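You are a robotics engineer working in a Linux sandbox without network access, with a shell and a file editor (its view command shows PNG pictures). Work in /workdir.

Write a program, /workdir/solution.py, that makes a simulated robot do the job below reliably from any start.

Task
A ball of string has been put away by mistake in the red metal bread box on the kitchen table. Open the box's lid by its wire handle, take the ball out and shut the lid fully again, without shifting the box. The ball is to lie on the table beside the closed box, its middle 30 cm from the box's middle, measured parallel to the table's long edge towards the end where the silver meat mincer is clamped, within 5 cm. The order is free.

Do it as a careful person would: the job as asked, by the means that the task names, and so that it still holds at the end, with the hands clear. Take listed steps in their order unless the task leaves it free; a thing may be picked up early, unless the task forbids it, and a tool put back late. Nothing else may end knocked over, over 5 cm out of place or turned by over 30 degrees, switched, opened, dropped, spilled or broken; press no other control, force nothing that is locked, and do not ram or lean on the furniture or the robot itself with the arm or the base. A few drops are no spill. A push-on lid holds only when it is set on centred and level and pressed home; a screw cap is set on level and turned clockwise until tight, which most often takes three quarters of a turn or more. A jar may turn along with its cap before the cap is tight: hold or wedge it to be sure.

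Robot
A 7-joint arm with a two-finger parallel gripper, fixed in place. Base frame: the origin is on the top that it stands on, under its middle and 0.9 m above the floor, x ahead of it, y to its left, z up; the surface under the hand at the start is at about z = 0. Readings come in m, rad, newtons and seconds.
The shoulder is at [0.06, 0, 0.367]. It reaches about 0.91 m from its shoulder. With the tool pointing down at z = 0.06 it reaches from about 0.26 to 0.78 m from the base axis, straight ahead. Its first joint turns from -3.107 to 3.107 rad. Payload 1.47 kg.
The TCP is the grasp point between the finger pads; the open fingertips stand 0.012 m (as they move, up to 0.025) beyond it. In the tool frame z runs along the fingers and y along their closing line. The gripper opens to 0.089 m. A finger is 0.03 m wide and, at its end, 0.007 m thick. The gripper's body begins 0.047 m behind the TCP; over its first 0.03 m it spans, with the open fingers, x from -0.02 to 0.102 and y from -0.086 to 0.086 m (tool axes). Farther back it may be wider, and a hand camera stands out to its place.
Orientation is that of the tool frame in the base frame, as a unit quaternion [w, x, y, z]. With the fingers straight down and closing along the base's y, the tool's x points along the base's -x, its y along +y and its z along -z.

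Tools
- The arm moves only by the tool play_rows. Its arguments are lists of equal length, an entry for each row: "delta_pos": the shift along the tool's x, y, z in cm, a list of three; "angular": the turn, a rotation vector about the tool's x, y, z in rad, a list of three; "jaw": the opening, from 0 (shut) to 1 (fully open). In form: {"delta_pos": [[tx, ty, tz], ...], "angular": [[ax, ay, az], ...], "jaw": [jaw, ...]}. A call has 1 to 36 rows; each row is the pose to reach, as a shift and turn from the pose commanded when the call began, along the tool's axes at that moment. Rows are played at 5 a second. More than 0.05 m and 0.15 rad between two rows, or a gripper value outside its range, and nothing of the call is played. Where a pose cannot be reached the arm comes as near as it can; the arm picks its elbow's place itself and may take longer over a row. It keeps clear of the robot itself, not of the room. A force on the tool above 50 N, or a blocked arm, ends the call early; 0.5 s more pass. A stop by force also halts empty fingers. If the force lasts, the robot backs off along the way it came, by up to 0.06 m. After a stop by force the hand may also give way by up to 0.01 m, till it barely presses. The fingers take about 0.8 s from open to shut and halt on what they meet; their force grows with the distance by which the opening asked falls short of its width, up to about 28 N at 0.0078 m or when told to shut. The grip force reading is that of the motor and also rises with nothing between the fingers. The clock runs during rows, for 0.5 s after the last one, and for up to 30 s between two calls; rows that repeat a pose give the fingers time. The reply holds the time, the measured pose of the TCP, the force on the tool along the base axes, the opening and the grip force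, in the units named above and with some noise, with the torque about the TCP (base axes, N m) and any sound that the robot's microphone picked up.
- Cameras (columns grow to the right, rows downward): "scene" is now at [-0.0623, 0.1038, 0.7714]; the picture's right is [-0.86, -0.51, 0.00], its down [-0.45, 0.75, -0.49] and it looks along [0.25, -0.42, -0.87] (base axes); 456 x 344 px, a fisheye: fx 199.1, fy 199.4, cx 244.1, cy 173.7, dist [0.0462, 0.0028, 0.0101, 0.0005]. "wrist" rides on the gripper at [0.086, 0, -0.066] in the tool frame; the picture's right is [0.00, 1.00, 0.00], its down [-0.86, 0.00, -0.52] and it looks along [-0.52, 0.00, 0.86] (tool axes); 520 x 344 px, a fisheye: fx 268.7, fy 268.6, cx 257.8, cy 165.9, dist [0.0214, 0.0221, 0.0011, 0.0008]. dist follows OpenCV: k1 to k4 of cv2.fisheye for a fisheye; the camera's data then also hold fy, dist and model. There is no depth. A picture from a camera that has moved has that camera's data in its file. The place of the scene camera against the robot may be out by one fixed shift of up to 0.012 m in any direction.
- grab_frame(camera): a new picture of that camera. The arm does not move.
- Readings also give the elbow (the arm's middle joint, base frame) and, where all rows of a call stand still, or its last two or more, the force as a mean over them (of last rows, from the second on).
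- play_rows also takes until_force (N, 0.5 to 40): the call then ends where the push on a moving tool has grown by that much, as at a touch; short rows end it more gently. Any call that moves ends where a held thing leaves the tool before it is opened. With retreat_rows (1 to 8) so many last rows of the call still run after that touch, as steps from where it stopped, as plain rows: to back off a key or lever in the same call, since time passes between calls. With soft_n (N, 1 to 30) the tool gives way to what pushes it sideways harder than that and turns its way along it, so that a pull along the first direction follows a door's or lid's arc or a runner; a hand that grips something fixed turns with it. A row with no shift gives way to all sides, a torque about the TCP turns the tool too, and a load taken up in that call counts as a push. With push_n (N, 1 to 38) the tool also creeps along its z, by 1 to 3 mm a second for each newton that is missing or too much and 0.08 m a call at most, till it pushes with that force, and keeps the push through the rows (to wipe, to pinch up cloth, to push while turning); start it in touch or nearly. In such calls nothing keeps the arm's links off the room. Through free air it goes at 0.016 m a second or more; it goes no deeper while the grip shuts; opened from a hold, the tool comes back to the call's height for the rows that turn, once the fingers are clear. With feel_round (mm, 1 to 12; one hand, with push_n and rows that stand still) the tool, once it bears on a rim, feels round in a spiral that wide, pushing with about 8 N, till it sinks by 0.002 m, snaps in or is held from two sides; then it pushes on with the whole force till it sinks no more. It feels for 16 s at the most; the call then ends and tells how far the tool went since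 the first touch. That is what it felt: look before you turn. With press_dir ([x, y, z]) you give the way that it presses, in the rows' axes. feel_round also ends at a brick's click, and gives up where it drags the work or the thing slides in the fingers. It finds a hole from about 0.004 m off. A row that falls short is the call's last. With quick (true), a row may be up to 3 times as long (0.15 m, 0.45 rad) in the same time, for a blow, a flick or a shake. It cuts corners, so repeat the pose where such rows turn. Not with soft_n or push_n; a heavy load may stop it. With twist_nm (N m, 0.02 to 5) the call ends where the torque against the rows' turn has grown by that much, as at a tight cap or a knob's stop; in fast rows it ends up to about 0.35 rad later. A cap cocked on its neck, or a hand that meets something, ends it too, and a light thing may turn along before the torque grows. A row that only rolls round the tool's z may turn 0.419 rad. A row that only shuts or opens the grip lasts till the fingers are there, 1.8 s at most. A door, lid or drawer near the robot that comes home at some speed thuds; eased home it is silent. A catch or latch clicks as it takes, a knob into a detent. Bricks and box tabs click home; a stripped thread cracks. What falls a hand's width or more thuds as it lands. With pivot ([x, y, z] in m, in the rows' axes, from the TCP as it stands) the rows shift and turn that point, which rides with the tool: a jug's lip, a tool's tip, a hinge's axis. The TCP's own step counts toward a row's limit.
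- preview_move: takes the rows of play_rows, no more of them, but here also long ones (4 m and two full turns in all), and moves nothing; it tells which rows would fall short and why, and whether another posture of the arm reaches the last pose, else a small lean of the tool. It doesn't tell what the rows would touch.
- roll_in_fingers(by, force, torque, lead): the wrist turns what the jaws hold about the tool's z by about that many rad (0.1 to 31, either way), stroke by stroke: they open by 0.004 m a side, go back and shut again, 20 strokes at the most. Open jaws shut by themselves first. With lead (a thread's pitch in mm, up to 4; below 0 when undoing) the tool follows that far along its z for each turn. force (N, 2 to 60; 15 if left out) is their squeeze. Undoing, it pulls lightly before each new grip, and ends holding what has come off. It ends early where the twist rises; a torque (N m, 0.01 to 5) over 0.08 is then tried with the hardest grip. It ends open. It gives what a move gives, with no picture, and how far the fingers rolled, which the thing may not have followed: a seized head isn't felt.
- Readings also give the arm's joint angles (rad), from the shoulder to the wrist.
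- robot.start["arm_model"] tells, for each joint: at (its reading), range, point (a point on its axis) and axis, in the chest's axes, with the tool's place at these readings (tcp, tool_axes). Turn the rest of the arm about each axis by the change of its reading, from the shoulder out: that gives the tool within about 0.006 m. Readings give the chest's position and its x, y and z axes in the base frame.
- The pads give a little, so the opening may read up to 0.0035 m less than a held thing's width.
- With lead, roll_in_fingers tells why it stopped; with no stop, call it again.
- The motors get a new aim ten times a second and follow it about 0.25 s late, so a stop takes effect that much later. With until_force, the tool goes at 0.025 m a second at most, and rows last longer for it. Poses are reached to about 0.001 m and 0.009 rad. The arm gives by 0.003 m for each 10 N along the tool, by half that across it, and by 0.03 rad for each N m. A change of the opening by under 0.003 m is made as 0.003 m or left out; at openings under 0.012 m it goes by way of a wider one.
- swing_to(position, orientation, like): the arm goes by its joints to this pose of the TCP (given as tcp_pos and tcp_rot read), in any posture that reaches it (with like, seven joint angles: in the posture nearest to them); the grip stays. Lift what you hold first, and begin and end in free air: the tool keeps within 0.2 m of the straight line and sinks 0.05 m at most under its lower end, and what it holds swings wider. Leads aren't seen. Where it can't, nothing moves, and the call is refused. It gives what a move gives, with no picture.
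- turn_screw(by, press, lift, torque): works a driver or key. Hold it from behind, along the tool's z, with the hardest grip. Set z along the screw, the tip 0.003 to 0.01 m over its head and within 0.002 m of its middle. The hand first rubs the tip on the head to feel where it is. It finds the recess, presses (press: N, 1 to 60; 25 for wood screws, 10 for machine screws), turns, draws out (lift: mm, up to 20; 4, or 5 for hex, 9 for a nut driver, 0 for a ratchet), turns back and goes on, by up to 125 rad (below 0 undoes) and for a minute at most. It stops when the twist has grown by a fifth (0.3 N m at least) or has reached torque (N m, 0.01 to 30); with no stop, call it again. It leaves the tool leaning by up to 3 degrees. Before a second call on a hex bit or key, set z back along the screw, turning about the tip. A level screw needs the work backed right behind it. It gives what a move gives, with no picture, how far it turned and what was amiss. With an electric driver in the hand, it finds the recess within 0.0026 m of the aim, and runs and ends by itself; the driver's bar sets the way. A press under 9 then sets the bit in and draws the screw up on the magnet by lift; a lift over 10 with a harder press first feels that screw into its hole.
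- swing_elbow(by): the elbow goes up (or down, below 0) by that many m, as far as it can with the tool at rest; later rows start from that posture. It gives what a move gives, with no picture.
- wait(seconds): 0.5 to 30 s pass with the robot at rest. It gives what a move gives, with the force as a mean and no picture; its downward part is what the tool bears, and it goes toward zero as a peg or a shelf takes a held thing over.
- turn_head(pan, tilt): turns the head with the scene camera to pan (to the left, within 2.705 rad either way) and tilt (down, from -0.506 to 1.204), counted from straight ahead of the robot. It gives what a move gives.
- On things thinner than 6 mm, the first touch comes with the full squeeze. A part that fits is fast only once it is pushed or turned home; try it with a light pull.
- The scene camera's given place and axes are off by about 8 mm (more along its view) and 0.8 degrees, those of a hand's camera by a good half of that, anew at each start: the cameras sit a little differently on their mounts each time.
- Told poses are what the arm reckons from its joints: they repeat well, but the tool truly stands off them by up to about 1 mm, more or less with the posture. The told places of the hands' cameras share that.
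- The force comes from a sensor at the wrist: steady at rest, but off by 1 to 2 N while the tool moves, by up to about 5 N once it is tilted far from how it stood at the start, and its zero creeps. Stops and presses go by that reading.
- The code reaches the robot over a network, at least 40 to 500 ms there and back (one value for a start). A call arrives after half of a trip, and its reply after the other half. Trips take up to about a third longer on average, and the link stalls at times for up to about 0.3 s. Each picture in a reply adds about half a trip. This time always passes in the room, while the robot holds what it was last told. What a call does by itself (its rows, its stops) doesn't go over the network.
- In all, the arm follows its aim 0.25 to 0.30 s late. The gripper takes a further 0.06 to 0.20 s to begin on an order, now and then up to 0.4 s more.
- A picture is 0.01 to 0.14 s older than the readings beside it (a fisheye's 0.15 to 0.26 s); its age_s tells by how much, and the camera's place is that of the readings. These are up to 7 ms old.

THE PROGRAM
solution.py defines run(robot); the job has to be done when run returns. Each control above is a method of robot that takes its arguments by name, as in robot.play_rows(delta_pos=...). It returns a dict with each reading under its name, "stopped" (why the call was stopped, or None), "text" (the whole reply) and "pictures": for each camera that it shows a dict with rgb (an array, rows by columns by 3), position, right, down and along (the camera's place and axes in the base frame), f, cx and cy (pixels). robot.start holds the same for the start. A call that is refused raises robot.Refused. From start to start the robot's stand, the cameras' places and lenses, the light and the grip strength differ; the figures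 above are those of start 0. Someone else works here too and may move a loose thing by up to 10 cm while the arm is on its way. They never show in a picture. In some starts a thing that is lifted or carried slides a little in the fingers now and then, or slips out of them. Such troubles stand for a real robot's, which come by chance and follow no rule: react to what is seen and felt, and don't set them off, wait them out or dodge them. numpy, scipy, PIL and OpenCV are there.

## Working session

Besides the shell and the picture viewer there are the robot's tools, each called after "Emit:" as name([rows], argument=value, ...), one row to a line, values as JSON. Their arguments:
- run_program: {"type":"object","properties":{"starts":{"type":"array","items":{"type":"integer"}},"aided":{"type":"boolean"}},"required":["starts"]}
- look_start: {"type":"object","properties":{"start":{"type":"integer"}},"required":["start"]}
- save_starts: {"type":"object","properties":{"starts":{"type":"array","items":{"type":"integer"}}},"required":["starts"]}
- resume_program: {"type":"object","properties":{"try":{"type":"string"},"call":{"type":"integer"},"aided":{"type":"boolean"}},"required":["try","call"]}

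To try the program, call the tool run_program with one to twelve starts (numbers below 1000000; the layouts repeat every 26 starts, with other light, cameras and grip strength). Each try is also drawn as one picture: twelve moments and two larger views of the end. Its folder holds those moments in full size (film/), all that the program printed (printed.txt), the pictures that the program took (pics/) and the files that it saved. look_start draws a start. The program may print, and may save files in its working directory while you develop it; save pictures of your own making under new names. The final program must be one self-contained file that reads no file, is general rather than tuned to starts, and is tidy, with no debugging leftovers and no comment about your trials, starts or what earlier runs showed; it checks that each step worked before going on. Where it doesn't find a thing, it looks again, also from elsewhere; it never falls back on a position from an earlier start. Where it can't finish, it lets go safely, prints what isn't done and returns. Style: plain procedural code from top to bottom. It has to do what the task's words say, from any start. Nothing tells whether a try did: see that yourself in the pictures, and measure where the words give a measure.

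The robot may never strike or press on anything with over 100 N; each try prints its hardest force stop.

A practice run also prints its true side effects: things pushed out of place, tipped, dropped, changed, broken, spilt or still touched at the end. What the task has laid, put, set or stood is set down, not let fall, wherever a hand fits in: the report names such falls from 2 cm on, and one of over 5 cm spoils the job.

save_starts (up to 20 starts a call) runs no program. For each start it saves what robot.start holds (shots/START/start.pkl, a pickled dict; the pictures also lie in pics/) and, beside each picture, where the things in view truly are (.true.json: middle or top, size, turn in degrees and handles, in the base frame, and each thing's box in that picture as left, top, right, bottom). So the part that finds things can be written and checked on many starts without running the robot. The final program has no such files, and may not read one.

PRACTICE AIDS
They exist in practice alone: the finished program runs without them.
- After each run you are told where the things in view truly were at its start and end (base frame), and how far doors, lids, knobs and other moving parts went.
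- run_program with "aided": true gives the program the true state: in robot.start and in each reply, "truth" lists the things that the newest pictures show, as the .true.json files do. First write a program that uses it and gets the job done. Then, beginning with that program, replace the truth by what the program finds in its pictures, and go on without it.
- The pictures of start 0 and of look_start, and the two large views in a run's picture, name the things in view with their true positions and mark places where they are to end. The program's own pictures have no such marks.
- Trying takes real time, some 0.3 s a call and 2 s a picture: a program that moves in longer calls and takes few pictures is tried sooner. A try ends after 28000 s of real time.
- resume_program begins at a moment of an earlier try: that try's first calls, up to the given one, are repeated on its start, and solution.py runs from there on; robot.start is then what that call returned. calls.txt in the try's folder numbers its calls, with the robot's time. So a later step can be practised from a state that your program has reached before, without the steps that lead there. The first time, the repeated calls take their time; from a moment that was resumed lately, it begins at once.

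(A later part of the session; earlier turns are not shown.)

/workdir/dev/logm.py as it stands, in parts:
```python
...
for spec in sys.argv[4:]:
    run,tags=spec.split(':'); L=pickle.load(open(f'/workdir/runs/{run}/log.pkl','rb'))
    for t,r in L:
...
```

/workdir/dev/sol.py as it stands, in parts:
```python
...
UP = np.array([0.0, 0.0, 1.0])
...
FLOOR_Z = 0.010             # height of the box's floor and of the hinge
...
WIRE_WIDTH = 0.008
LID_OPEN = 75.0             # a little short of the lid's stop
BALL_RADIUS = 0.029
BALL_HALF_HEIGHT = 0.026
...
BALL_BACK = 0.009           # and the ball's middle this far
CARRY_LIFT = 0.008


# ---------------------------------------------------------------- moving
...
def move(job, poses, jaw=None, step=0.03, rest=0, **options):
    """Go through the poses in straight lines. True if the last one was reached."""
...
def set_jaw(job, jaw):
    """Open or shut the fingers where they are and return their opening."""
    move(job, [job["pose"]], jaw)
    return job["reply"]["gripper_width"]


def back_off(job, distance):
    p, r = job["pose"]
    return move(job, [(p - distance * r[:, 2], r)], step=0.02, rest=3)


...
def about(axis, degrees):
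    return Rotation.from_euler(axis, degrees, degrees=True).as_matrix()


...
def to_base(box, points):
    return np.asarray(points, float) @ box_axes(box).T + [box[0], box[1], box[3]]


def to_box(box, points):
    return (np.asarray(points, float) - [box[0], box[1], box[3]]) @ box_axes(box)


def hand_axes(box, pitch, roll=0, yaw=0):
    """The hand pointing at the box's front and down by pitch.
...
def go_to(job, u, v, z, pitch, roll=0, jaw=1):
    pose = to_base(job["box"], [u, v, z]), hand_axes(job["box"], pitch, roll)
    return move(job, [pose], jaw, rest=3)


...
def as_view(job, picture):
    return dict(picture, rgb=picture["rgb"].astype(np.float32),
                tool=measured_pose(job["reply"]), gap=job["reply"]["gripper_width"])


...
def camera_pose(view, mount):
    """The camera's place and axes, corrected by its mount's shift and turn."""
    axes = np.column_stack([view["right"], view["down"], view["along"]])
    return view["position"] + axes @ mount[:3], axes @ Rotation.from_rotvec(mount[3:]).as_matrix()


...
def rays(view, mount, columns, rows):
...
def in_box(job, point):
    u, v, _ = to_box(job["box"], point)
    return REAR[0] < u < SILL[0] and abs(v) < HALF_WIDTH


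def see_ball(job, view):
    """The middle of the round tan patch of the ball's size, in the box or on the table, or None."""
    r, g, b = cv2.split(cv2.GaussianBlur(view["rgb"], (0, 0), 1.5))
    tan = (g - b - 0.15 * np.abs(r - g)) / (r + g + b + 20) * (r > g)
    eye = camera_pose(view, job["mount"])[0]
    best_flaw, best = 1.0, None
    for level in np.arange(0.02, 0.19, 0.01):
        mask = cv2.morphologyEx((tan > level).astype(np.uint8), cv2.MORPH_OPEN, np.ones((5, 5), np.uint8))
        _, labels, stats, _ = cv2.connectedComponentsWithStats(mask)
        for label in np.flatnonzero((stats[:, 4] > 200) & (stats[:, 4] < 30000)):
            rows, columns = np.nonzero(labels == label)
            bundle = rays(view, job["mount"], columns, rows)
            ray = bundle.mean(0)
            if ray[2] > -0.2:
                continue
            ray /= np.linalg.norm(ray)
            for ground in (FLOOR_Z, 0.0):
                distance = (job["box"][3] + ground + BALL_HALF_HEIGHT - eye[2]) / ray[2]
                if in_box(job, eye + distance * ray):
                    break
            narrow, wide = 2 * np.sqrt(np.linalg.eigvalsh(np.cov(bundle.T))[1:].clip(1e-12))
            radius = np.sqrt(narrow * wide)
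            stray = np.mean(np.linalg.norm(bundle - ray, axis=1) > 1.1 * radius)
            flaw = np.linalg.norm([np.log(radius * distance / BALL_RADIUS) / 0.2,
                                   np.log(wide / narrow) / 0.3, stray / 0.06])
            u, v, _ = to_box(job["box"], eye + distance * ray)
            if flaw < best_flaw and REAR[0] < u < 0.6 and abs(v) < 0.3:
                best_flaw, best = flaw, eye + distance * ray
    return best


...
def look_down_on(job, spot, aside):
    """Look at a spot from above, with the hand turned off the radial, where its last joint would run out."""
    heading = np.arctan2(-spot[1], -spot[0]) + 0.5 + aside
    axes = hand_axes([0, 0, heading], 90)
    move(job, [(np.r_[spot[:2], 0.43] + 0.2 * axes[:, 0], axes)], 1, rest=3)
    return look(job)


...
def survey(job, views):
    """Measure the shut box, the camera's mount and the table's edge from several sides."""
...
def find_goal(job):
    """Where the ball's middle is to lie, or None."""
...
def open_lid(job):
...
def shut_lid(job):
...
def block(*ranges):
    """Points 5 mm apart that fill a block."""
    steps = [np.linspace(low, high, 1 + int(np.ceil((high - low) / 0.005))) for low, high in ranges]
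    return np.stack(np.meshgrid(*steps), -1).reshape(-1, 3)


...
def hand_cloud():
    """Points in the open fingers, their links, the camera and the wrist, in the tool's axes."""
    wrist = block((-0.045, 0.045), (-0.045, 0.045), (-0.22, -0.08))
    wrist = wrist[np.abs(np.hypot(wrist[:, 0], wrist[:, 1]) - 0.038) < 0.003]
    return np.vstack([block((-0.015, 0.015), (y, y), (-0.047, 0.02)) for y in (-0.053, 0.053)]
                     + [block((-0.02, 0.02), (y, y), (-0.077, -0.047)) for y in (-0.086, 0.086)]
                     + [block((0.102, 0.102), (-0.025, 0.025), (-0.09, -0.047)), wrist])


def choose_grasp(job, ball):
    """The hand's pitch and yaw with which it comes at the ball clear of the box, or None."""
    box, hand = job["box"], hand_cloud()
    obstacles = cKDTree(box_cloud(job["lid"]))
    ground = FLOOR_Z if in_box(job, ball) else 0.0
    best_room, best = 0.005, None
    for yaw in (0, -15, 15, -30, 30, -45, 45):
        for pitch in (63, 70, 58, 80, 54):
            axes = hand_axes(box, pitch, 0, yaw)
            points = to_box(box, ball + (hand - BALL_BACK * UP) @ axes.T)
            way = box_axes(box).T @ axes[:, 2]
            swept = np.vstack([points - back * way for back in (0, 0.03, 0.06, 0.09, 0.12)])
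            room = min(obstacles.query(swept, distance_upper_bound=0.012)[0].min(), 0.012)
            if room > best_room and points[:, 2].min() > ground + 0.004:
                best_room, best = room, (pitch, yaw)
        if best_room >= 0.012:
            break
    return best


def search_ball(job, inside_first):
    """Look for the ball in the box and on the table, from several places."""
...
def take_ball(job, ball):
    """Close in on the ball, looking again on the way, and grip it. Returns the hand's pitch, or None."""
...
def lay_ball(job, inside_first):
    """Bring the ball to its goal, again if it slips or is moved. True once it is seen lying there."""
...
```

```bash
cd /workdir && for s in 11 21; do echo == $s; sed -n '/^  open_lid \[/,/^  open_lid  ->/p' runs/008_start$s/trace.txt | cut -c1-230; done; for s in 11 12 13 14 15 16 17 18 19 20 21 22; do echo $s $(grep -E "move False|lid_angle|take_ball  ->|take_wire  ->|turn_lid  ->" runs/008_start$s/trace.txt | sed -E 's/ +/ /g; s/lid [0-9.-]+ cpu.*//; s/move False t ([0-9.]+).*/F@\1/'); done
```

```text
== 11
  open_lid []
    move True t 17.4 uvz [0.2  0.06 0.33] F [0.0, 0.3, -1.0] w 0.0889 q [-1.29  0.11 -0.13  2.    0.31  0.77  0.74]   {'rest': 3}
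    lean_elbow None t 19.5 uvz [0.2  0.06 0.33] F [0.0, 0.4, -0.9] w 0.0889 q [-0.52  0.19 -0.95  1.98  0.51  0.83  0.62]   
    move True t 22.8 uvz [0.25  0.    0.103] F [-0.1, 0.3, -1.9] w 0.0264 q [-0.78  0.48 -0.61  2.4   2.17  0.72 -0.95]   {'rest': 3}
    look [] -> view4 lid 0.0 cpu 0.0
    fit_box [[view0,view1,view2,view3],[ 0.3648 -0.6464  2.355   0.0001],False,[5,3,3]] -> [[ 0.3649 -0.6464  2.3553 -0.0003],[ 0.0021 -0.0002  0.0021 -0.0032  0.0007  0.0055],0.993] lid 0.0 cpu 0.1
    take_wire []
      move True t 26.8 uvz [ 0.209 -0.     0.062] F [-0.2, 0.4, -2.0] w 0.0264 q [-0.79  0.68 -0.55  2.24  2.28  0.75 -0.94]   {'step': 0.01, 'until_force': 5}
      move True t 28.3 uvz [ 0.209 -0.     0.062] F [0.5, -0.2, -0.9] w 0.0079 q [-0.79  0.68 -0.55  2.24  2.28  0.75 -0.94]   
    take_wire  -> True lid 0.0 cpu 0.0
    turn_lid [75.000]
      move True t 31.6 uvz [ 0.184 -0.001  0.126] F [0.8, 2.6, -5.2] w 0.0079 q [-0.73  0.52 -0.55  2.19  1.93  0.51 -0.58]   {'rest': 2}
      move True t 35.0 uvz [ 0.139 -0.     0.179] F [0.2, 1.3, -2.4] w 0.0079 q [-0.65  0.49 -0.6   2.08  1.41  0.44 -0.02]   {'rest': 2}
      move True t 38.3 uvz [ 0.079 -0.001  0.214] F [1.1, 1.9, -0.8] w 0.0079 q [-0.58  0.61 -0.71  1.83  1.05  0.61  0.43]   {'rest': 2}
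      move True t 41.7 uvz [ 0.015 -0.001  0.227] F [1.3, 2.5, -0.3] w 0.0079 q [-0.64  0.82 -0.74  1.44  0.88  0.86  0.7 ]   {'rest': 2}
    turn_lid  -> True lid 75.0 cpu 0.0
    move True t 44.1 uvz [ 0.015 -0.     0.228] F [0.2, 0.3, -0.9] w 0.0264 q [-0.64  0.82 -0.74  1.44  0.88  0.86  0.7 ]   
    move True t 46.2 uvz [0.035 0.    0.283] F [0.2, 0.2, -1.1] w 0.0268 q [-0.59  0.7  -0.8   1.5   0.8   0.92  0.73]   {'step': 0.02, 'rest': 3}
  open_lid  -> True lid 75.0 cpu 0.2
== 21
  open_lid []
    move True t 17.3 uvz [0.201 0.06  0.33 ] F [0.3, -0.2, 0.2] w 0.0887 q [-1.63  0.12  0.22  1.99  0.26  0.77  0.78]   {'rest': 3}
    lean_elbow None t 19.5 uvz [0.2  0.06 0.33] F [0.8, 0.0, 0.0] w 0.0887 q [-0.67  0.16 -0.78  1.98  0.46  0.81  0.65]   
    move True t 22.8 uvz [0.25  0.    0.103] F [0.5, 0.0, -0.2] w 0.0267 q [-0.9   0.46 -0.51  2.39  2.16  0.69 -0.97]   {'rest': 3}
    look [] -> view4 lid 0.0 cpu 0.0
    fit_box [[view0,view1,view2,view3],[ 0.3646 -0.6471  2.3567 -0.0002],False,[5,3,3]] -> [[ 0.3646 -0.6471  2.3568 -0.0004],[ 0.0037  0.0022 -0.0039 -0.0027  0.0006 -0.0058],0.992] lid 0.0 cpu 0.1
    take_wire []
      move True t 26.6 uvz [ 0.21  -0.001  0.061] F [0.4, 0.1, 0.1] w 0.0267 q [-0.89  0.65 -0.46  2.23  2.26  0.71 -0.97]   {'step': 0.01, 'until_force': 5}
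      move True t 28.2 uvz [ 0.209 -0.001  0.062] F [0.7, 0.0, 0.4] w 0.0081 q [-0.89  0.65 -0.46  2.23  2.26  0.72 -0.97]   
    take_wire  -> True lid 0.0 cpu 0.0
    turn_lid [75.000]
      move True t 31.5 uvz [ 0.184 -0.001  0.126] F [1.8, 2.2, -3.8] w 0.0081 q [-0.83  0.5  -0.44  2.18  1.91  0.46 -0.6 ]   {'rest': 2}
      move True t 34.8 uvz [ 0.139 -0.     0.179] F [0.7, 2.6, -2.3] w 0.0081 q [-0.74  0.47 -0.49  2.08  1.36  0.4   0.  ]   {'rest': 2}
      move True t 38.0 uvz [ 0.079 -0.001  0.214] F [0.8, 2.7, -0.4] w 0.0081 q [-0.64  0.58 -0.63  1.83  0.98  0.58  0.46]   {'rest': 2}
      move True t 41.3 uvz [ 0.015 -0.     0.228] F [0.2, 1.1, -0.1] w 0.0081 q [-0.69  0.79 -0.67  1.44  0.81  0.83  0.73]   {'rest': 2}
    turn_lid  -> True lid 75.0 cpu 0.0
    move True t 43.7 uvz [ 0.015 -0.001  0.228] F [0.2, 0.3, -0.2] w 0.0264 q [-0.69  0.8  -0.67  1.44  0.81  0.83  0.73]   
    move True t 46.0 uvz [ 0.035 -0.     0.283] F [0.1, 0.1, 0.1] w 0.0264 q [-0.64  0.67 -0.73  1.5   0.74  0.89  0.76]   {'step': 0.02, 'rest': 3}
  open_lid  -> True lid 75.0 cpu 0.2
11 take_wire -> True turn_lid -> True F@60.1 take_ball -> None take_ball -> 58 F@88.5 lid_angle [view13,75.000] -> 76.200 take_wire -> True turn_lid -> True F@131.5 lid_angle [view14,0.000] -> 0.000
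12 take_wire -> True turn_lid -> True F@50.0 take_ball -> None take_ball -> 63 F@73.9 lid_angle [view13,75.000] -> 76.800 take_wire -> True turn_lid -> True F@109.6 lid_angle [view14,0.050] -> 0.000
13 take_wire -> True turn_lid -> True take_ball -> 58 F@64.5 lid_angle [view10,75.000] -> 75.000 take_wire -> True turn_lid -> True F@102.6 lid_angle [view11,0.000] -> -0.200
14 take_wire -> True turn_lid -> True take_ball -> 63 F@67.6 lid_angle [view10,75.000] -> 76.600 take_wire -> True turn_lid -> True F@106.0 lid_angle [view11,0.000] -> -0.200
15 take_wire -> True turn_lid -> True F@49.3 take_ball -> None take_ball -> 63 F@72.6 lid_angle [view13,75.000] -> 77.000 take_wire -> True turn_lid -> True F@108.1 lid_angle [view14,0.000] -> 0.000
16 F@4.9 take_wire -> True turn_lid -> True F@60.8 take_ball -> None take_ball -> 63 F@89.0 lid_angle [view13,75.000] -> 76.800 take_wire -> True turn_lid -> True F@132.7 lid_angle [view14,0.000] -> -0.800
17 take_wire -> True turn_lid -> True take_ball -> 58 F@67.0 lid_angle [view10,75.000] -> 75.000 take_wire -> True turn_lid -> True F@105.8 lid_angle [view11,0.000] -> -0.200
18 take_wire -> True turn_lid -> True take_ball -> 58 F@77.2 lid_angle [view10,75.000] -> 75.000 take_wire -> True turn_lid -> True F@120.9 lid_angle [view11,0.020] -> -0.200
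19 take_wire -> True turn_lid -> True take_ball -> 58 F@65.9 lid_angle [view10,75.000] -> 75.000 take_wire -> True turn_lid -> True F@104.5 lid_angle [view11,0.045] -> 0.000
20 take_wire -> True turn_lid -> True F@51.8 take_ball -> None take_ball -> 63 F@76.7 lid_angle [view13,75.000] -> 77.000 take_wire -> True turn_lid -> True F@113.3 lid_angle [view14,0.000] -> -0.200
21 take_wire -> True turn_lid -> True F@59.6 take_ball -> None take_ball -> 63 F@87.5 lid_angle [view13,75.000] -> 78.000 lid_angle [view14,78.000] -> 78.000 take_wire -> True turn_lid -> True F@137.2 lid_angle [view15,0.011] -> 0.000 take_ball -> None
22 take_wire -> True turn_lid -> True take_ball -> 58 F@67.4 lid_angle [view10,75.000] -> 75.000 take_wire -> True turn_lid -> True F@106.1 lid_angle [view11,0.000] -> -0.200
```

```bash
cd /workdir && for s in 11 12 14 21; do echo == $s; sed -n '/^  lay_ball \[True/,/carry_ball \[/p' runs/008_start$s/trace.txt | grep -v "fit_box\|find_goal\|look \[" | cut -c1-250; done; echo; sed -n '/^  lay_ball \[False/,$p' runs/008_start21/trace.txt | cut -c1-200; head -8 runs/008_start16/trace.txt | cut -c1-250
```

```text
== 11
  lay_ball [True]
    search_ball [True]
      look_inside []
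        move True t 50.6 uvz [0.18 0.   0.26] F [-0.1, 0.2, -0.8] w 0.0889 q [-0.15  0.52 -1.25  2.03  0.87  0.88  2.07]   {'rest': 3}
      look_inside  -> view5 lid 75.0 cpu 0.1
      see_ball [view5] -> [ 0.3411 -0.6232  0.0357] lid 75.0 cpu 0.0
    search_ball  -> [ 0.3411 -0.6232  0.0357] lid 75.0 cpu 0.1
    take_ball [[ 0.3411 -0.6232  0.0357]]
      choose_grasp [[ 0.3411 -0.6232  0.0357]] -> [63,0] lid 75.0 cpu 0.0
      move True t 54.0 uvz [0.106 0.    0.178] F [0.0, 0.3, -1.3] w 0.0889 q [-0.43  0.71 -0.88  1.92  1.34  0.66  1.78]   {'step': 0.02, 'rest': 3}
      see_ball [view6] -> [ 0.3408 -0.6233  0.0357] lid 75.0 cpu 0.0
      choose_grasp [[ 0.3408 -0.6233  0.0357]] -> [63,0] lid 75.0 cpu 0.0
      move True t 57.2 uvz [0.065 0.001 0.098] F [-0.1, 0.4, -1.3] w 0.0889 q [-0.55  0.96 -0.75  1.71  1.5   0.64  1.74]   {'step': 0.02, 'rest': 3}
      see_ball [view7] -> [ 0.3416 -0.6249  0.0357] lid 75.0 cpu 0.0
      move False t 60.1 uvz [0.051 0.002 0.079] F [-0.4, 0.0, -0.2] w 0.0889 q [-0.59  1.02 -0.72  1.64  1.52  0.62  1.74] stopped in row 5: the force on the tool changed by as much as was asked; the commanded pose now lies on the row's line, as far 
      move True t 63.3 uvz [0.117 0.001 0.202] F [0.2, 0.2, -1.2] w 0.0889 q [-0.4   0.63 -0.92  1.96  1.27  0.66  1.8 ]   {'step': 0.02, 'rest': 3}
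    take_ball  -> None lid 75.0 cpu 0.1
    search_ball [True]
      look_inside []
        move True t 65.4 uvz [0.182 0.    0.259] F [0.2, 0.3, -0.7] w 0.0889 q [-0.16  0.51 -1.24  2.03  0.84  0.87  2.08]   {'rest': 3}
      look_inside  -> view8 lid 75.0 cpu 0.1
      see_ball [view8] -> [ 0.3411 -0.623   0.0357] lid 75.0 cpu 0.0
    search_ball  -> [ 0.3411 -0.623   0.0357] lid 75.0 cpu 0.1
    take_ball [[ 0.3411 -0.623   0.0357]]
      choose_grasp [[ 0.3411 -0.623   0.0357]] -> [63,0] lid 75.0 cpu 0.0
      move True t 68.9 uvz [0.107 0.    0.178] F [0.1, 0.4, -1.2] w 0.0889 q [-0.45  0.7  -0.86  1.92  1.33  0.65  1.78]   {'step': 0.02, 'rest': 3}
      see_ball [view9] -> [ 0.3419 -0.6245  0.0357] lid 75.0 cpu 0.0
      choose_grasp [[ 0.3419 -0.6245  0.0357]] -> [58,0] lid 75.0 cpu 0.0
      move True t 72.0 uvz [0.071 0.001 0.094] F [-0.1, 0.3, -1.4] w 0.0889 q [-0.6   0.91 -0.67  1.76  1.65  0.57  1.54]   {'step': 0.02, 'rest': 3}
      see_ball [view10] -> [ 0.3407 -0.6237  0.0357] lid 75.0 cpu 0.0
      move True t 76.0 uvz [0.039 0.001 0.043] F [-0.2, 0.2, -1.6] w 0.0889 q [-0.65  1.1  -0.63  1.57  1.71  0.56  1.57]   {'step': 0.01, 'until_force': 5}
      move True t 78.3 uvz [0.04  0.001 0.042] F [-0.2, 0.2, -1.4] w 0.0561 q [-0.65  1.1  -0.63  1.57  1.71  0.56  1.57]   
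    take_ball  -> 58 lid 75.0 cpu 0.1
    carry_ball [58,[ 0.1228 -0.402   0.0257]]
== 12
  lay_ball [True]
    search_ball [True]
      look_inside []
        move True t 42.9 uvz [0.18  0.    0.261] F [0.0, 0.1, 0.0] w 0.0887 q [-0.37  0.55 -1.    1.85  0.78  0.87  2.19]   {'rest': 3}
      look_inside  -> view5 lid 75.0 cpu 0.1
      see_ball [view5] -> [ 0.375  -0.6585  0.0362] lid 75.0 cpu 0.0
    search_ball  -> [ 0.375  -0.6585  0.0362] lid 75.0 cpu 0.1
    take_ball [[ 0.375  -0.6585  0.0362]]
      choose_grasp [[ 0.375  -0.6585  0.0362]] -> [63,0] lid 75.0 cpu 0.0
      move True t 45.5 uvz [0.106 0.    0.179] F [0.0, 0.4, -0.2] w 0.0887 q [-0.59  0.75 -0.71  1.74  1.19  0.62  1.93]   {'step': 0.02, 'rest': 3}
      see_ball [view6] -> [ 0.3759 -0.6593  0.0362] lid 75.0 cpu 0.0
      choose_grasp [[ 0.3759 -0.6593  0.0362]] -> [63,0] lid 75.0 cpu 0.0
      move True t 47.9 uvz [ 0.065 -0.     0.098] F [0.1, 0.2, -0.1] w 0.0887 q [-0.69  1.   -0.6   1.51  1.29  0.57  1.92]   {'step': 0.02, 'rest': 3}
      see_ball [view7] -> [ 0.3765 -0.6597  0.0362] lid 75.0 cpu 0.0
      move False t 50.0 uvz [ 0.052 -0.     0.077] F [0.2, 0.1, -0.2] w 0.0887 q [-0.72  1.08 -0.56  1.43  1.31  0.56  1.93] stopped in row 5: the force on the tool changed by as much as was asked; the commanded pose now lies on the row's line, as fa
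      move True t 52.8 uvz [ 0.116 -0.     0.202] F [0.1, 0.1, -0.4] w 0.0887 q [-0.57  0.68 -0.73  1.78  1.13  0.62  1.96]   {'step': 0.02, 'rest': 3}
    take_ball  -> None lid 75.0 cpu 0.2
    search_ball [True]
      look_inside []
        move True t 54.6 uvz [0.18  0.    0.261] F [0.1, -0.2, -0.3] w 0.0887 q [-0.4   0.53 -0.97  1.84  0.74  0.87  2.21]   {'rest': 3}
      look_inside  -> view8 lid 75.0 cpu 0.1
      see_ball [view8] -> [ 0.3751 -0.6588  0.0362] lid 75.0 cpu 0.0
    search_ball  -> [ 0.3751 -0.6588  0.0362] lid 75.0 cpu 0.1
    take_ball [[ 0.3751 -0.6588  0.0362]]
      choose_grasp [[ 0.3751 -0.6588  0.0362]] -> [63,0] lid 75.0 cpu 0.0
      move True t 57.2 uvz [0.106 0.001 0.179] F [-0.1, 0.0, -0.3] w 0.0887 q [-0.61  0.74 -0.68  1.73  1.14  0.62  1.96]   {'step': 0.02, 'rest': 3}
      see_ball [view9] -> [ 0.3756 -0.6592  0.0362] lid 75.0 cpu 0.0
      choose_grasp [[ 0.3756 -0.6592  0.0362]] -> [63,0] lid 75.0 cpu 0.0
      move True t 59.6 uvz [0.066 0.    0.098] F [-0.1, -0.1, 0.0] w 0.0887 q [-0.71  0.99 -0.57  1.51  1.24  0.56  1.94]   {'step': 0.02, 'rest': 3}
      see_ball [view10] -> [ 0.3752 -0.659   0.0362] lid 75.0 cpu 0.0
      move True t 62.7 uvz [0.038 0.001 0.044] F [-0.2, 0.0, -0.1] w 0.0887 q [-0.77  1.18 -0.52  1.3   1.25  0.55  1.99]   {'step': 0.01, 'until_force': 5}
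      move True t 64.7 uvz [0.039 0.001 0.044] F [-0.2, 0.1, -0.1] w 0.0561 q [-0.77  1.18 -0.52  1.3   1.25  0.55  1.99]   
    take_ball  -> 63 lid 75.0 cpu 0.1
    carry_ball [63,[ 0.1578 -0.437   0.0262]]
== 14
  lay_ball [True]
    search_ball [True]
      look_inside []
        move True t 47.0 uvz [0.18 0.   0.26] F [0.0, -0.3, -0.4] w 0.0884 q [-0.31  0.61 -1.1   1.84  0.87  0.92  2.14]   {'rest': 3}
      look_inside  -> view5 lid 75.0 cpu 0.1
      see_ball [view5] -> [ 0.3742 -0.6568  0.0367] lid 75.0 cpu 0.1
    search_ball  -> [ 0.3742 -0.6568  0.0367] lid 75.0 cpu 0.1
    take_ball [[ 0.3742 -0.6568  0.0367]]
      choose_grasp [[ 0.3742 -0.6568  0.0367]] -> [63,0] lid 75.0 cpu 0.0
      move True t 50.0 uvz [ 0.109 -0.     0.179] F [-0.1, -0.2, -0.4] w 0.0884 q [-0.52  0.79 -0.81  1.74  1.27  0.68  1.89]   {'step': 0.02, 'rest': 3}
      see_ball [view6] -> [ 0.3743 -0.6576  0.0367] lid 75.0 cpu 0.1
      choose_grasp [[ 0.3743 -0.6576  0.0367]] -> [63,0] lid 75.0 cpu 0.0
      move True t 52.7 uvz [0.067 0.    0.098] F [0.0, -0.3, -0.3] w 0.0884 q [-0.64  1.03 -0.68  1.51  1.37  0.63  1.89]   {'step': 0.02, 'rest': 3}
      see_ball [view7] -> [ 0.3742 -0.6572  0.0367] lid 75.0 cpu 0.0
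      move True t 56.2 uvz [0.039 0.    0.044] F [-0.4, -0.4, -0.6] w 0.0884 q [-0.7   1.23 -0.66  1.3   1.41  0.62  1.94]   {'step': 0.01, 'until_force': 5}
      move True t 58.3 uvz [0.039 0.    0.044] F [-0.2, -0.4, -0.2] w 0.0559 q [-0.7   1.23 -0.66  1.31  1.41  0.62  1.94]   
    take_ball  -> 63 lid 75.0 cpu 0.2
    carry_ball [63,[ 0.1565 -0.4383  0.0267]]
== 21
  lay_ball [True]
    search_ball [True]
      look_inside []
        move True t 50.3 uvz [0.18 0.   0.26] F [0.4, -0.3, -0.3] w 0.0883 q [-0.19  0.47 -1.19  2.04  0.79  0.83  2.11]   {'rest': 3}
      look_inside  -> view5 lid 75.0 cpu 0.1
      see_ball [view5] -> [ 0.3402 -0.6231  0.0356] lid 75.0 cpu 0.1
    search_ball  -> [ 0.3402 -0.6231  0.0356] lid 75.0 cpu 0.2
    take_ball [[ 0.3402 -0.6231  0.0356]]
      choose_grasp [[ 0.3402 -0.6231  0.0356]] -> [63,0] lid 75.0 cpu 0.0
      move True t 53.6 uvz [0.107 0.    0.179] F [0.3, -0.4, -0.4] w 0.0883 q [-0.48  0.67 -0.82  1.92  1.29  0.62  1.79]   {'step': 0.02, 'rest': 3}
      see_ball [view6] -> [ 0.3409 -0.624   0.0356] lid 75.0 cpu 0.1
      choose_grasp [[ 0.3409 -0.624   0.0356]] -> [63,0] lid 75.0 cpu 0.0
      move True t 56.7 uvz [0.065 0.001 0.098] F [0.1, 0.2, 0.1] w 0.0883 q [-0.61  0.92 -0.67  1.71  1.44  0.58  1.74]   {'step': 0.02, 'rest': 3}
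      see_ball [view7] -> [ 0.3412 -0.6239  0.0356] lid 75.0 cpu 0.0
      move False t 59.6 uvz [ 0.052 -0.     0.077] F [-0.1, 0.0, -0.8] w 0.0883 q [-0.64  0.98 -0.63  1.64  1.47  0.56  1.74] stopped in row 5: the force on the tool changed by as much as was asked; the commanded pose now lies on the row's line, as f
      move True t 62.6 uvz [0.115 0.    0.203] F [0.4, -0.1, -0.1] w 0.0883 q [-0.46  0.59 -0.83  1.97  1.22  0.61  1.82]   {'step': 0.02, 'rest': 3}
    take_ball  -> None lid 75.0 cpu 0.2
    search_ball [True]
      look_inside []
        move True t 64.8 uvz [0.179 0.001 0.261] F [0.3, -0.4, 0.0] w 0.0883 q [-0.22  0.45 -1.16  2.03  0.76  0.82  2.14]   {'rest': 3}
      look_inside  -> view8 lid 75.0 cpu 0.1
      see_ball [view8] -> [ 0.3404 -0.6234  0.0356] lid 75.0 cpu 0.1
    search_ball  -> [ 0.3404 -0.6234  0.0356] lid 75.0 cpu 0.1
    take_ball [[ 0.3404 -0.6234  0.0356]]
      choose_grasp [[ 0.3404 -0.6234  0.0356]] -> [63,0] lid 75.0 cpu 0.0
      move True t 68.1 uvz [0.106 0.001 0.18 ] F [0.5, -0.4, -0.1] w 0.0883 q [-0.51  0.66 -0.78  1.92  1.26  0.6   1.81]   {'step': 0.02, 'rest': 3}
      see_ball [view9] -> [ 0.3405 -0.6238  0.0356] lid 75.0 cpu 0.1
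      choose_grasp [[ 0.3405 -0.6238  0.0356]] -> [63,0] lid 75.0 cpu 0.0
      move True t 71.2 uvz [0.064 0.001 0.1  ] F [0.6, 0.1, 0.1] w 0.0883 q [-0.63  0.9  -0.64  1.71  1.4   0.56  1.76]   {'step': 0.02, 'rest': 3}
      see_ball [view10] -> [ 0.3413 -0.6242  0.0356] lid 75.0 cpu 0.0
      move True t 75.2 uvz [0.036 0.001 0.045] F [0.4, 0.2, -0.2] w 0.0883 q [-0.7   1.08 -0.58  1.52  1.45  0.54  1.78]   {'step': 0.01, 'until_force': 5}
      move True t 77.5 uvz [0.036 0.001 0.045] F [0.3, 0.1, 0.0] w 0.0561 q [-0.7   1.08 -0.58  1.52  1.45  0.54  1.78]   
    take_ball  -> 63 lid 75.0 cpu 0.2
    carry_ball [63,[ 0.1222 -0.403   0.0256]]

  lay_ball [False]
    search_ball [False]
      move True t 146.0 uvz [ 0.33 -0.    0.28] F [0.1, -0.1, 0.4] w 0.0887 q [-0.81 -0.13 -0.58  2.3  -0.09  0.95  2.6 ]   {'rest': 3}
      look [] -> view16 lid 0.0 cpu 0.0
      see_ball [view16] -> [ 0.3522 -0.3603  0.0256] lid 0.0 cpu 0.1
    search_ball  -> [ 0.3522 -0.3603  0.0256] lid 0.0 cpu 0.1
    find_goal []
    find_goal  -> [ 0.1222 -0.403   0.0256] lid 0.0 cpu 0.0
    take_ball [[ 0.3522 -0.3603  0.0256]]
      choose_grasp [[ 0.3522 -0.3603  0.0256]] -> [63,0] lid 0.0 cpu 0.0
      move True t 150.5 uvz [ 0.284 -0.193  0.168] F [0.7, -0.1, -0.1] w 0.0887 q [ 0.37 -0.11 -1.22  2.88  0.37 -0.17  2.67]   {'step': 0.02, 'rest': 3}
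      look [] -> view17 lid 0.0 cpu 0.0
      see_ball [view17] -> None lid 0.0 cpu 0.1
      move True t 152.9 uvz [ 0.284 -0.193  0.168] F [0.6, -0.3, -0.1] w 0.0887 q [ 0.37 -0.11 -1.22  2.88  0.37 -0.17  2.67]   {'step': 0.02, 'rest': 3}
    take_ball  -> None lid 0.0 cpu 0.1
    search_ball [False]
      move True t 156.2 uvz [0.33 0.   0.28] F [0.6, 0.3, 0.2] w 0.0887 q [-0.98 -0.12 -0.41  2.3  -0.06  0.95  2.57]   {'rest': 3}
      look [] -> view18 lid 0.0 cpu 0.0
      see_ball [view18] -> [ 0.1184 -0.4061  0.0256] lid 0.0 cpu 0.1
    search_ball  -> [ 0.1184 -0.4061  0.0256] lid 0.0 cpu 0.1
    find_goal []
    find_goal  -> [ 0.1222 -0.403   0.0256] lid 0.0 cpu 0.0
  lay_ball  -> True lid 0.0 cpu 0.3
  move True t 158.5 uvz [0.33 0.   0.28] F [0.5, 0.3, 0.0] w 0.0887 q [-0.98 -0.12 -0.41  2.3  -0.06  0.95  2.57]   {'rest': 3}
do_job  -> [] lid 0.0 cpu 2.0
do_job []
  move True t 1.2 uvz [ 0.029 -0.471  0.43 ] F [-0.1, 0.2, -0.3] w 0.0889 q [-1.6  -0.03 -0.04  1.78  0.    1.39  1.51]   
  survey [[dict,dict]]
    find_box [[dict,dict]]
      move False t 4.9 uvz [ 0.346 -0.58   0.43 ] F [0.0, 0.1, 0.3] w 0.0889 q [-1.13  0.94  0.1   0.32 -0.09  1.88  2.42]  OOR {'rest': 3}
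      look [] -> view0 lid 0.0 cpu 0.0
      fit_box [[view0],[ 0.4054 -0.6929  2.3562  0.    ],False,[25,18,12,6]] -> [[ 0.3957 -0.6808  2.3587  0.0002],[ 0.     -0.0029  0.0121 -0.0007  0.0009  0.0006],0.976] lid 0.0 cpu 0.0
    find_box  -> True lid 0.0 cpu 0.1
```

```bash
cd /workdir/dev && cat > lv.py <<'E'
import sys,pickle,cv2,numpy as np
# lv.py out cols scale run:n,n ...
out=sys.argv[1]; cols=int(sys.argv[2]); sc=float(sys.argv[3]); ims=[]
for spec in sys.argv[4:]:
    run,tags=spec.split(':'); L=pickle.load(open(f'/workdir/runs/{run}/log.pkl','rb'))
    for n in (range(len(L)) if tags=='*' else map(int,tags.split(','))):
        im=cv2.resize(np.ascontiguousarray(L[n]['view']['rgb'][:,:,::-1]),None,fx=sc,fy=sc,interpolation=cv2.INTER_CUBIC if sc>1 else cv2.INTER_AREA)
        cv2.putText(im,f'{run} {n}',(3,12),0,0.4,(0,255,255),1); ims.append(im)
h=max(i.shape[0] for i in ims);w=max(i.shape[1] for i in ims);rows=-(-len(ims)//cols)
M=np.zeros((rows*h,cols*w,3),np.uint8)
for k,i in enumerate(ims): M[k//cols*h:k//cols*h+i.shape[0],k%cols*w:k%cols*w+i.shape[1]]=i
cv2.imwrite(out,M)
E
python lv.py /tmp/m1.png 3 1 008_start21:16,17,18,11,5,7
```

```text
(no output)
```

View /tmp/m1.png

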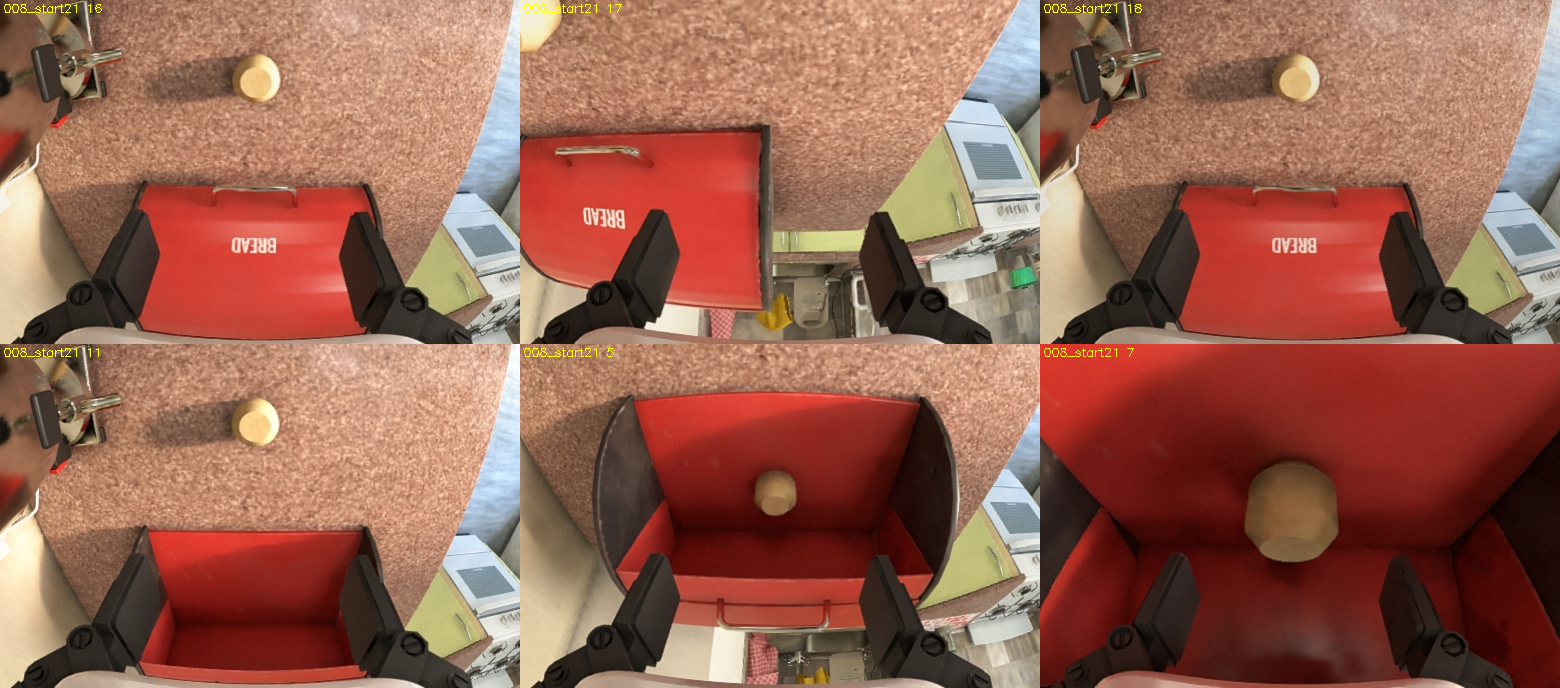

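```bash
cd /workdir/dev && cat > t4.py <<'E'
import pickle,glob,sys,numpy as np,cv2,sol
from sol import *
np.set_printoptions(precision=3,suppress=True,linewidth=200)
def cands(job,view):
    r, g, b = cv2.split(cv2.GaussianBlur(view["rgb"], (0, 0), 1.5))
    tan = (g - b - 0.15 * np.abs(r - g)) / (r + g + b + 20) * (r > g)
    eye = camera_pose(view, job["mount"])[0]; out=[]
    for level in np.arange(0.02, 0.19, 0.01):
        mask = cv2.morphologyEx((tan > level).astype(np.uint8), cv2.MORPH_OPEN, np.ones((5, 5), np.uint8))
        _, labels, stats, _ = cv2.connectedComponentsWithStats(mask)
        for label in np.flatnonzero((stats[:, 4] > 200) & (stats[:, 4] < 30000)):
            patch=labels==label
            rows, columns = np.nonzero(patch)
            bundle = rays(view, job["mount"], columns, rows)
            ray = bundle.mean(0)
            if ray[2] > -0.2: continue
            ray /= np.linalg.norm(ray)
            for ground in (FLOOR_Z, 0.0):
                distance = (job["box"][3] + ground + BALL_HALF_HEIGHT - eye[2]) / ray[2]
                if in_box(job, eye + distance * ray): break
            narrow, wide = 2 * np.sqrt(np.linalg.eigvalsh(np.cov(bundle.T))[1:].clip(1e-12))
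            radius = np.sqrt(narrow * wide)
            stray = np.mean(np.linalg.norm(bundle - ray, axis=1) > 1.1 * radius)
            flaw = np.linalg.norm([np.log(radius * distance / BALL_RADIUS) / 0.2, np.log(wide / narrow) / 0.3, stray / 0.06])
            if flaw<2.5:
                ring=(cv2.dilate(patch.astype(np.uint8),np.ones((21,21),np.uint8))>0)&~patch
                out.append((flaw,np.median(tan[patch])-np.median(tan[ring]),level,radius*distance,wide/narrow,stray,*to_box(job['box'],eye+distance*ray)[:2]))
    return np.array(out).reshape(-1,8)
T=[];F=[]
for rn in sorted(glob.glob('/workdir/runs/00[78]_*')):
    L=pickle.load(open(rn+'/log.pkl','rb'))
    for n,e in enumerate(L):
        if n<4: e['job']=dict(L[4]['job'])
        v=dict(e['view'],rgb=e['view']['rgb'].astype(np.float32));c=cands(e['job'],v)
        true=(np.hypot(c[:,6]-.035,c[:,7])<.03)|(np.hypot(c[:,6]-.345,c[:,7])<.03)
        used=any(s in e['stack'] for s in('search_ball','take_ball'))
        if true.any() and used: T.append(np.r_[c[true][np.argmin(c[true][:,0])],n,int(rn.split('start')[1])])
        F+=[np.r_[x,n,int(rn.split('start')[1])] for x in c[~true]]
T=np.array(T);F=np.array(F)
print(len(T));print(np.percentile(T[:,:6],[0,5,50,95,100],axis=0))
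print(T[np.argsort(T[:,1])[:5]])
print(len(F));print(F[np.argsort(F[:,0])[:12]]);print(F[np.argsort(-F[:,1])[:8]])
E
python t4.py
```

```text
94
[[0.01  0.057 0.02  0.028 1.001 0.   ]
 [0.063 0.065 0.05  0.028 1.009 0.   ]
 [0.191 0.119 0.07  0.029 1.049 0.   ]
 [0.554 0.134 0.09  0.03  1.112 0.005]
 [0.632 0.139 0.1   0.032 1.209 0.011]]
[[ 0.6    0.057  0.05   0.032  1.104  0.01   0.345  0.004 11.    21.   ]
 [ 0.58   0.058  0.05   0.032  1.087  0.008  0.345  0.004 18.    21.   ]
 [ 0.599  0.058  0.05   0.032  1.122  0.009  0.345  0.004 16.    21.   ]
 [ 0.151  0.063  0.09   0.029  1.045  0.     0.345  0.004  8.    22.   ]
 [ 0.105  0.064  0.09   0.029  1.028  0.     0.345  0.004 12.    22.   ]]
292
[[ 0.414  0.002  0.04   0.028  1.088  0.016  0.211 -0.194 16.    21.   ]
 [ 0.611  0.015  0.05   0.027  1.101  0.026 -0.008 -0.226  8.    22.   ]
 [ 0.753  0.023  0.06   0.033  1.129  0.014 -0.709 -0.309  5.    20.   ]
 [ 0.806  0.008  0.02   0.032  1.161  0.024  0.282  0.078  4.    20.   ]
 [ 0.808  0.004  0.02   0.028  1.201  0.03   0.212  0.116 10.     8.   ]
 [ 0.839  0.024  0.06   0.033  1.16   0.009 -0.707 -0.309  8.    20.   ]
 [ 0.865  0.003  0.04   0.03   1.028  0.051  0.11   0.284  1.    12.   ]
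 [ 0.868  0.04   0.05   0.026  1.038  0.04   0.444  0.26  12.     8.   ]
 [ 0.873  0.012  0.06   0.028  1.261  0.022  0.123 -0.573 10.    22.   ]
 [ 0.894  0.002  0.04   0.027  1.204  0.03   0.207 -0.189 11.    21.   ]
 [ 0.895  0.021  0.05   0.032  1.232  0.014 -0.761 -0.034  5.    10.   ]
 [ 0.918  0.011  0.04   0.027  1.237  0.029  0.03  -0.346 10.     0.   ]]
[[ 1.449  0.118  0.09   0.025  1.313  0.049 -0.354 -0.22   3.    21.   ]
 [ 1.454  0.118  0.08   0.029  1.273  0.073 -0.349 -0.214  3.    21.   ]
 [ 1.748  0.084  0.05   0.033  1.473  0.056 -0.372 -0.47   5.    17.   ]
 [ 2.17   0.084  0.06   0.019  1.177  0.016  0.442  0.262 15.    16.   ]
 [ 2.081  0.083  0.1    0.027  1.64   0.074 -0.205 -0.484  3.    21.   ]
 [ 1.791  0.083  0.05   0.021  1.171  0.018  0.443  0.262 15.    16.   ]
 [ 1.592  0.079  0.04   0.023  1.287  0.042  0.441  0.263 15.    16.   ]
 [ 1.687  0.076  0.04   0.023  1.309  0.043  0.442  0.264 11.    16.   ]]
```

```bash
cd /workdir/dev && python - <<'E'
s=open('sol.py').read()
def rep(a,b):
    global s
    assert s.count(a)==1,(a,s.count(a))
    s=s.replace(a,b)
rep('LID_OPEN = 75.0 ','LID_OPEN = 77.0 ')
rep('''    wrist = block((-0.045, 0.045), (-0.045, 0.045), (-0.22, -0.08))
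    wrist = wrist[np.abs(np.hypot(wrist[:, 0], wrist[:, 1]) - 0.038) < 0.003]
''','''    rod = block((WRIST_RADIUS, WRIST_RADIUS), (0, 0), (-0.22, -0.08))
    wrist = np.vstack([rod @ about("z", angle) for angle in range(0, 360, 6)])
''')
rep('''CARRY_LIFT = 0.008
''','''CARRY_LIFT = 0.008
WRIST_RADIUS = 0.056
''')
rep('''    for yaw in (0, -15, 15, -30, 30, -45, 45):
        for pitch in (63, 70, 58, 80, 54):
''','''    inwards = 0 if in_box(job, ball) else -np.degrees(np.arctan2(to_box(box, ball)[1], 0.15))
    for yaw in sorted((0, -15, 15, -30, 30, -45, 45), key=lambda yaw: abs(yaw - inwards)):
        for pitch in (58, 55, 52, 63, 70, 80):
''')
rep('''    """The hand's pitch and yaw with which it comes at the ball clear of the box, or None."""''',
'''    """The hand's pitch and yaw with which it comes at the ball clear of the box, or None.

    On the table the hand leans towards the box's middle line, away from what stands to the sides.
    """''')
rep('''            rows, columns = np.nonzero(labels == label)
''','''            patch = labels == label
            around = (cv2.dilate(patch.astype(np.uint8), np.ones((21, 21), np.uint8)) > 0) & ~patch
            contrast = np.median(tan[patch]) - np.median(tan[around])
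            rows, columns = np.nonzero(patch)
''')
rep('if ray[2] > -0.2:','if ray[2] > -0.2 or contrast < 0.02:')
rep('np.log(wide / narrow) / 0.3, stray / 0.06])','np.log(wide / narrow) / 0.3, stray / 0.06, 0.03 / contrast])')
rep('best_flaw, best = 1.0, None','best_flaw, best = 1.15, None')
rep('abs(v) < 0.3:','abs(v) < 0.24:')
rep('''    move(job, [(np.r_[spot[:2], 0.43] + 0.2 * axes[:, 0], axes)], 1, rest=3)
''','''    place = spot[:2] + 0.2 * axes[:2, 0]
    place *= min(1, 0.58 / np.linalg.norm(place))
    move(job, [(np.r_[place, 0.43], axes)], 1, rest=3)
''')
open('sol.py','w').write(s)
E
cat > scen1.py <<'E'


def _tr(job, tag):
    r = job['robot'].grab_frame(camera='wrist')
    t = {x['name']: x for x in r.get('truth', [])}
    b = t.get('string ball'); l = t.get('bread bin lid')
    print(tag, 'ball', None if b is None else np.round(to_box(job['box'], b['centre']), 3), 'lid', l and l['now'], 't', job['reply']['time'])
    print('#####', tag, file=_T)

def do_job(job):
    views = [as_view(job, picture) for picture in job["robot"].start["pictures"].values()]
    p, r = job["pose"]
    move(job, [(np.array([0.93 * p[0], 0.93 * p[1], max(p[2], 0.43)]), r)], 1)
    survey(job, views); find_goal(job); open_lid(job)
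    k = int(round(job['box'][0] * 100))
    spots = {29: [(0.05, 0.10, .01), (0.13, -0.10, .01), (0.22, 0.0, 0), (0.42, -0.06, 0)],
             36: [(0.05, -0.10, .01), (0.14, 0.05, .01), (0.30, 0.07, 0), (0.30, -0.10, 0)],
             40: [(0.015, 0.0, .01), (0.10, 0.11, .01), (0.19, -0.03, 0), (0.40, 0.05, 0)]}
    spots = spots[min(spots, key=lambda x: abs(x - k))]
    for u, v, z in spots:
        ball = search_ball(job, True)
        if ball is None: print('no ball'); break
        pitch = take_ball(job, ball)
        if pitch is None: print('not taken'); continue
        goal = to_base(job['box'], [u, v, z + BALL_HALF_HEIGHT])
        g = choose_grasp(job, goal)
        print('spot', u, v, 'grasp', g)
        if g is None: g = (52, 0)
        axes = hand_axes(job['box'], g[0], 0, g[1])
        p, r = job['pose']; h = 0.054
        end = goal - BALL_BACK * axes[:, 2]
        move(job, [(np.r_[p[:2], h], r), (to_base(job['box'], [0.12 if z else 0.25, 0, h]), axes), (np.r_[end[:2], h], axes)], step=0.012)
        move(job, [(end - 0.01 * UP, axes)], step=0.002, until_force=3)
        set_jaw(job, 1); back_off(job, 0.14)
        _tr(job, 'put')
        ok = lay_ball(job, True)
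        _tr(job, 'laid %s' % ok)
    print('shut', shut_lid(job))
    go_to(job, 0.33, 0.0, 0.28, 90)
    return []
E
cat sol.py wrap.py scen1.py > ../solution.py
```

```text
(no output)
```

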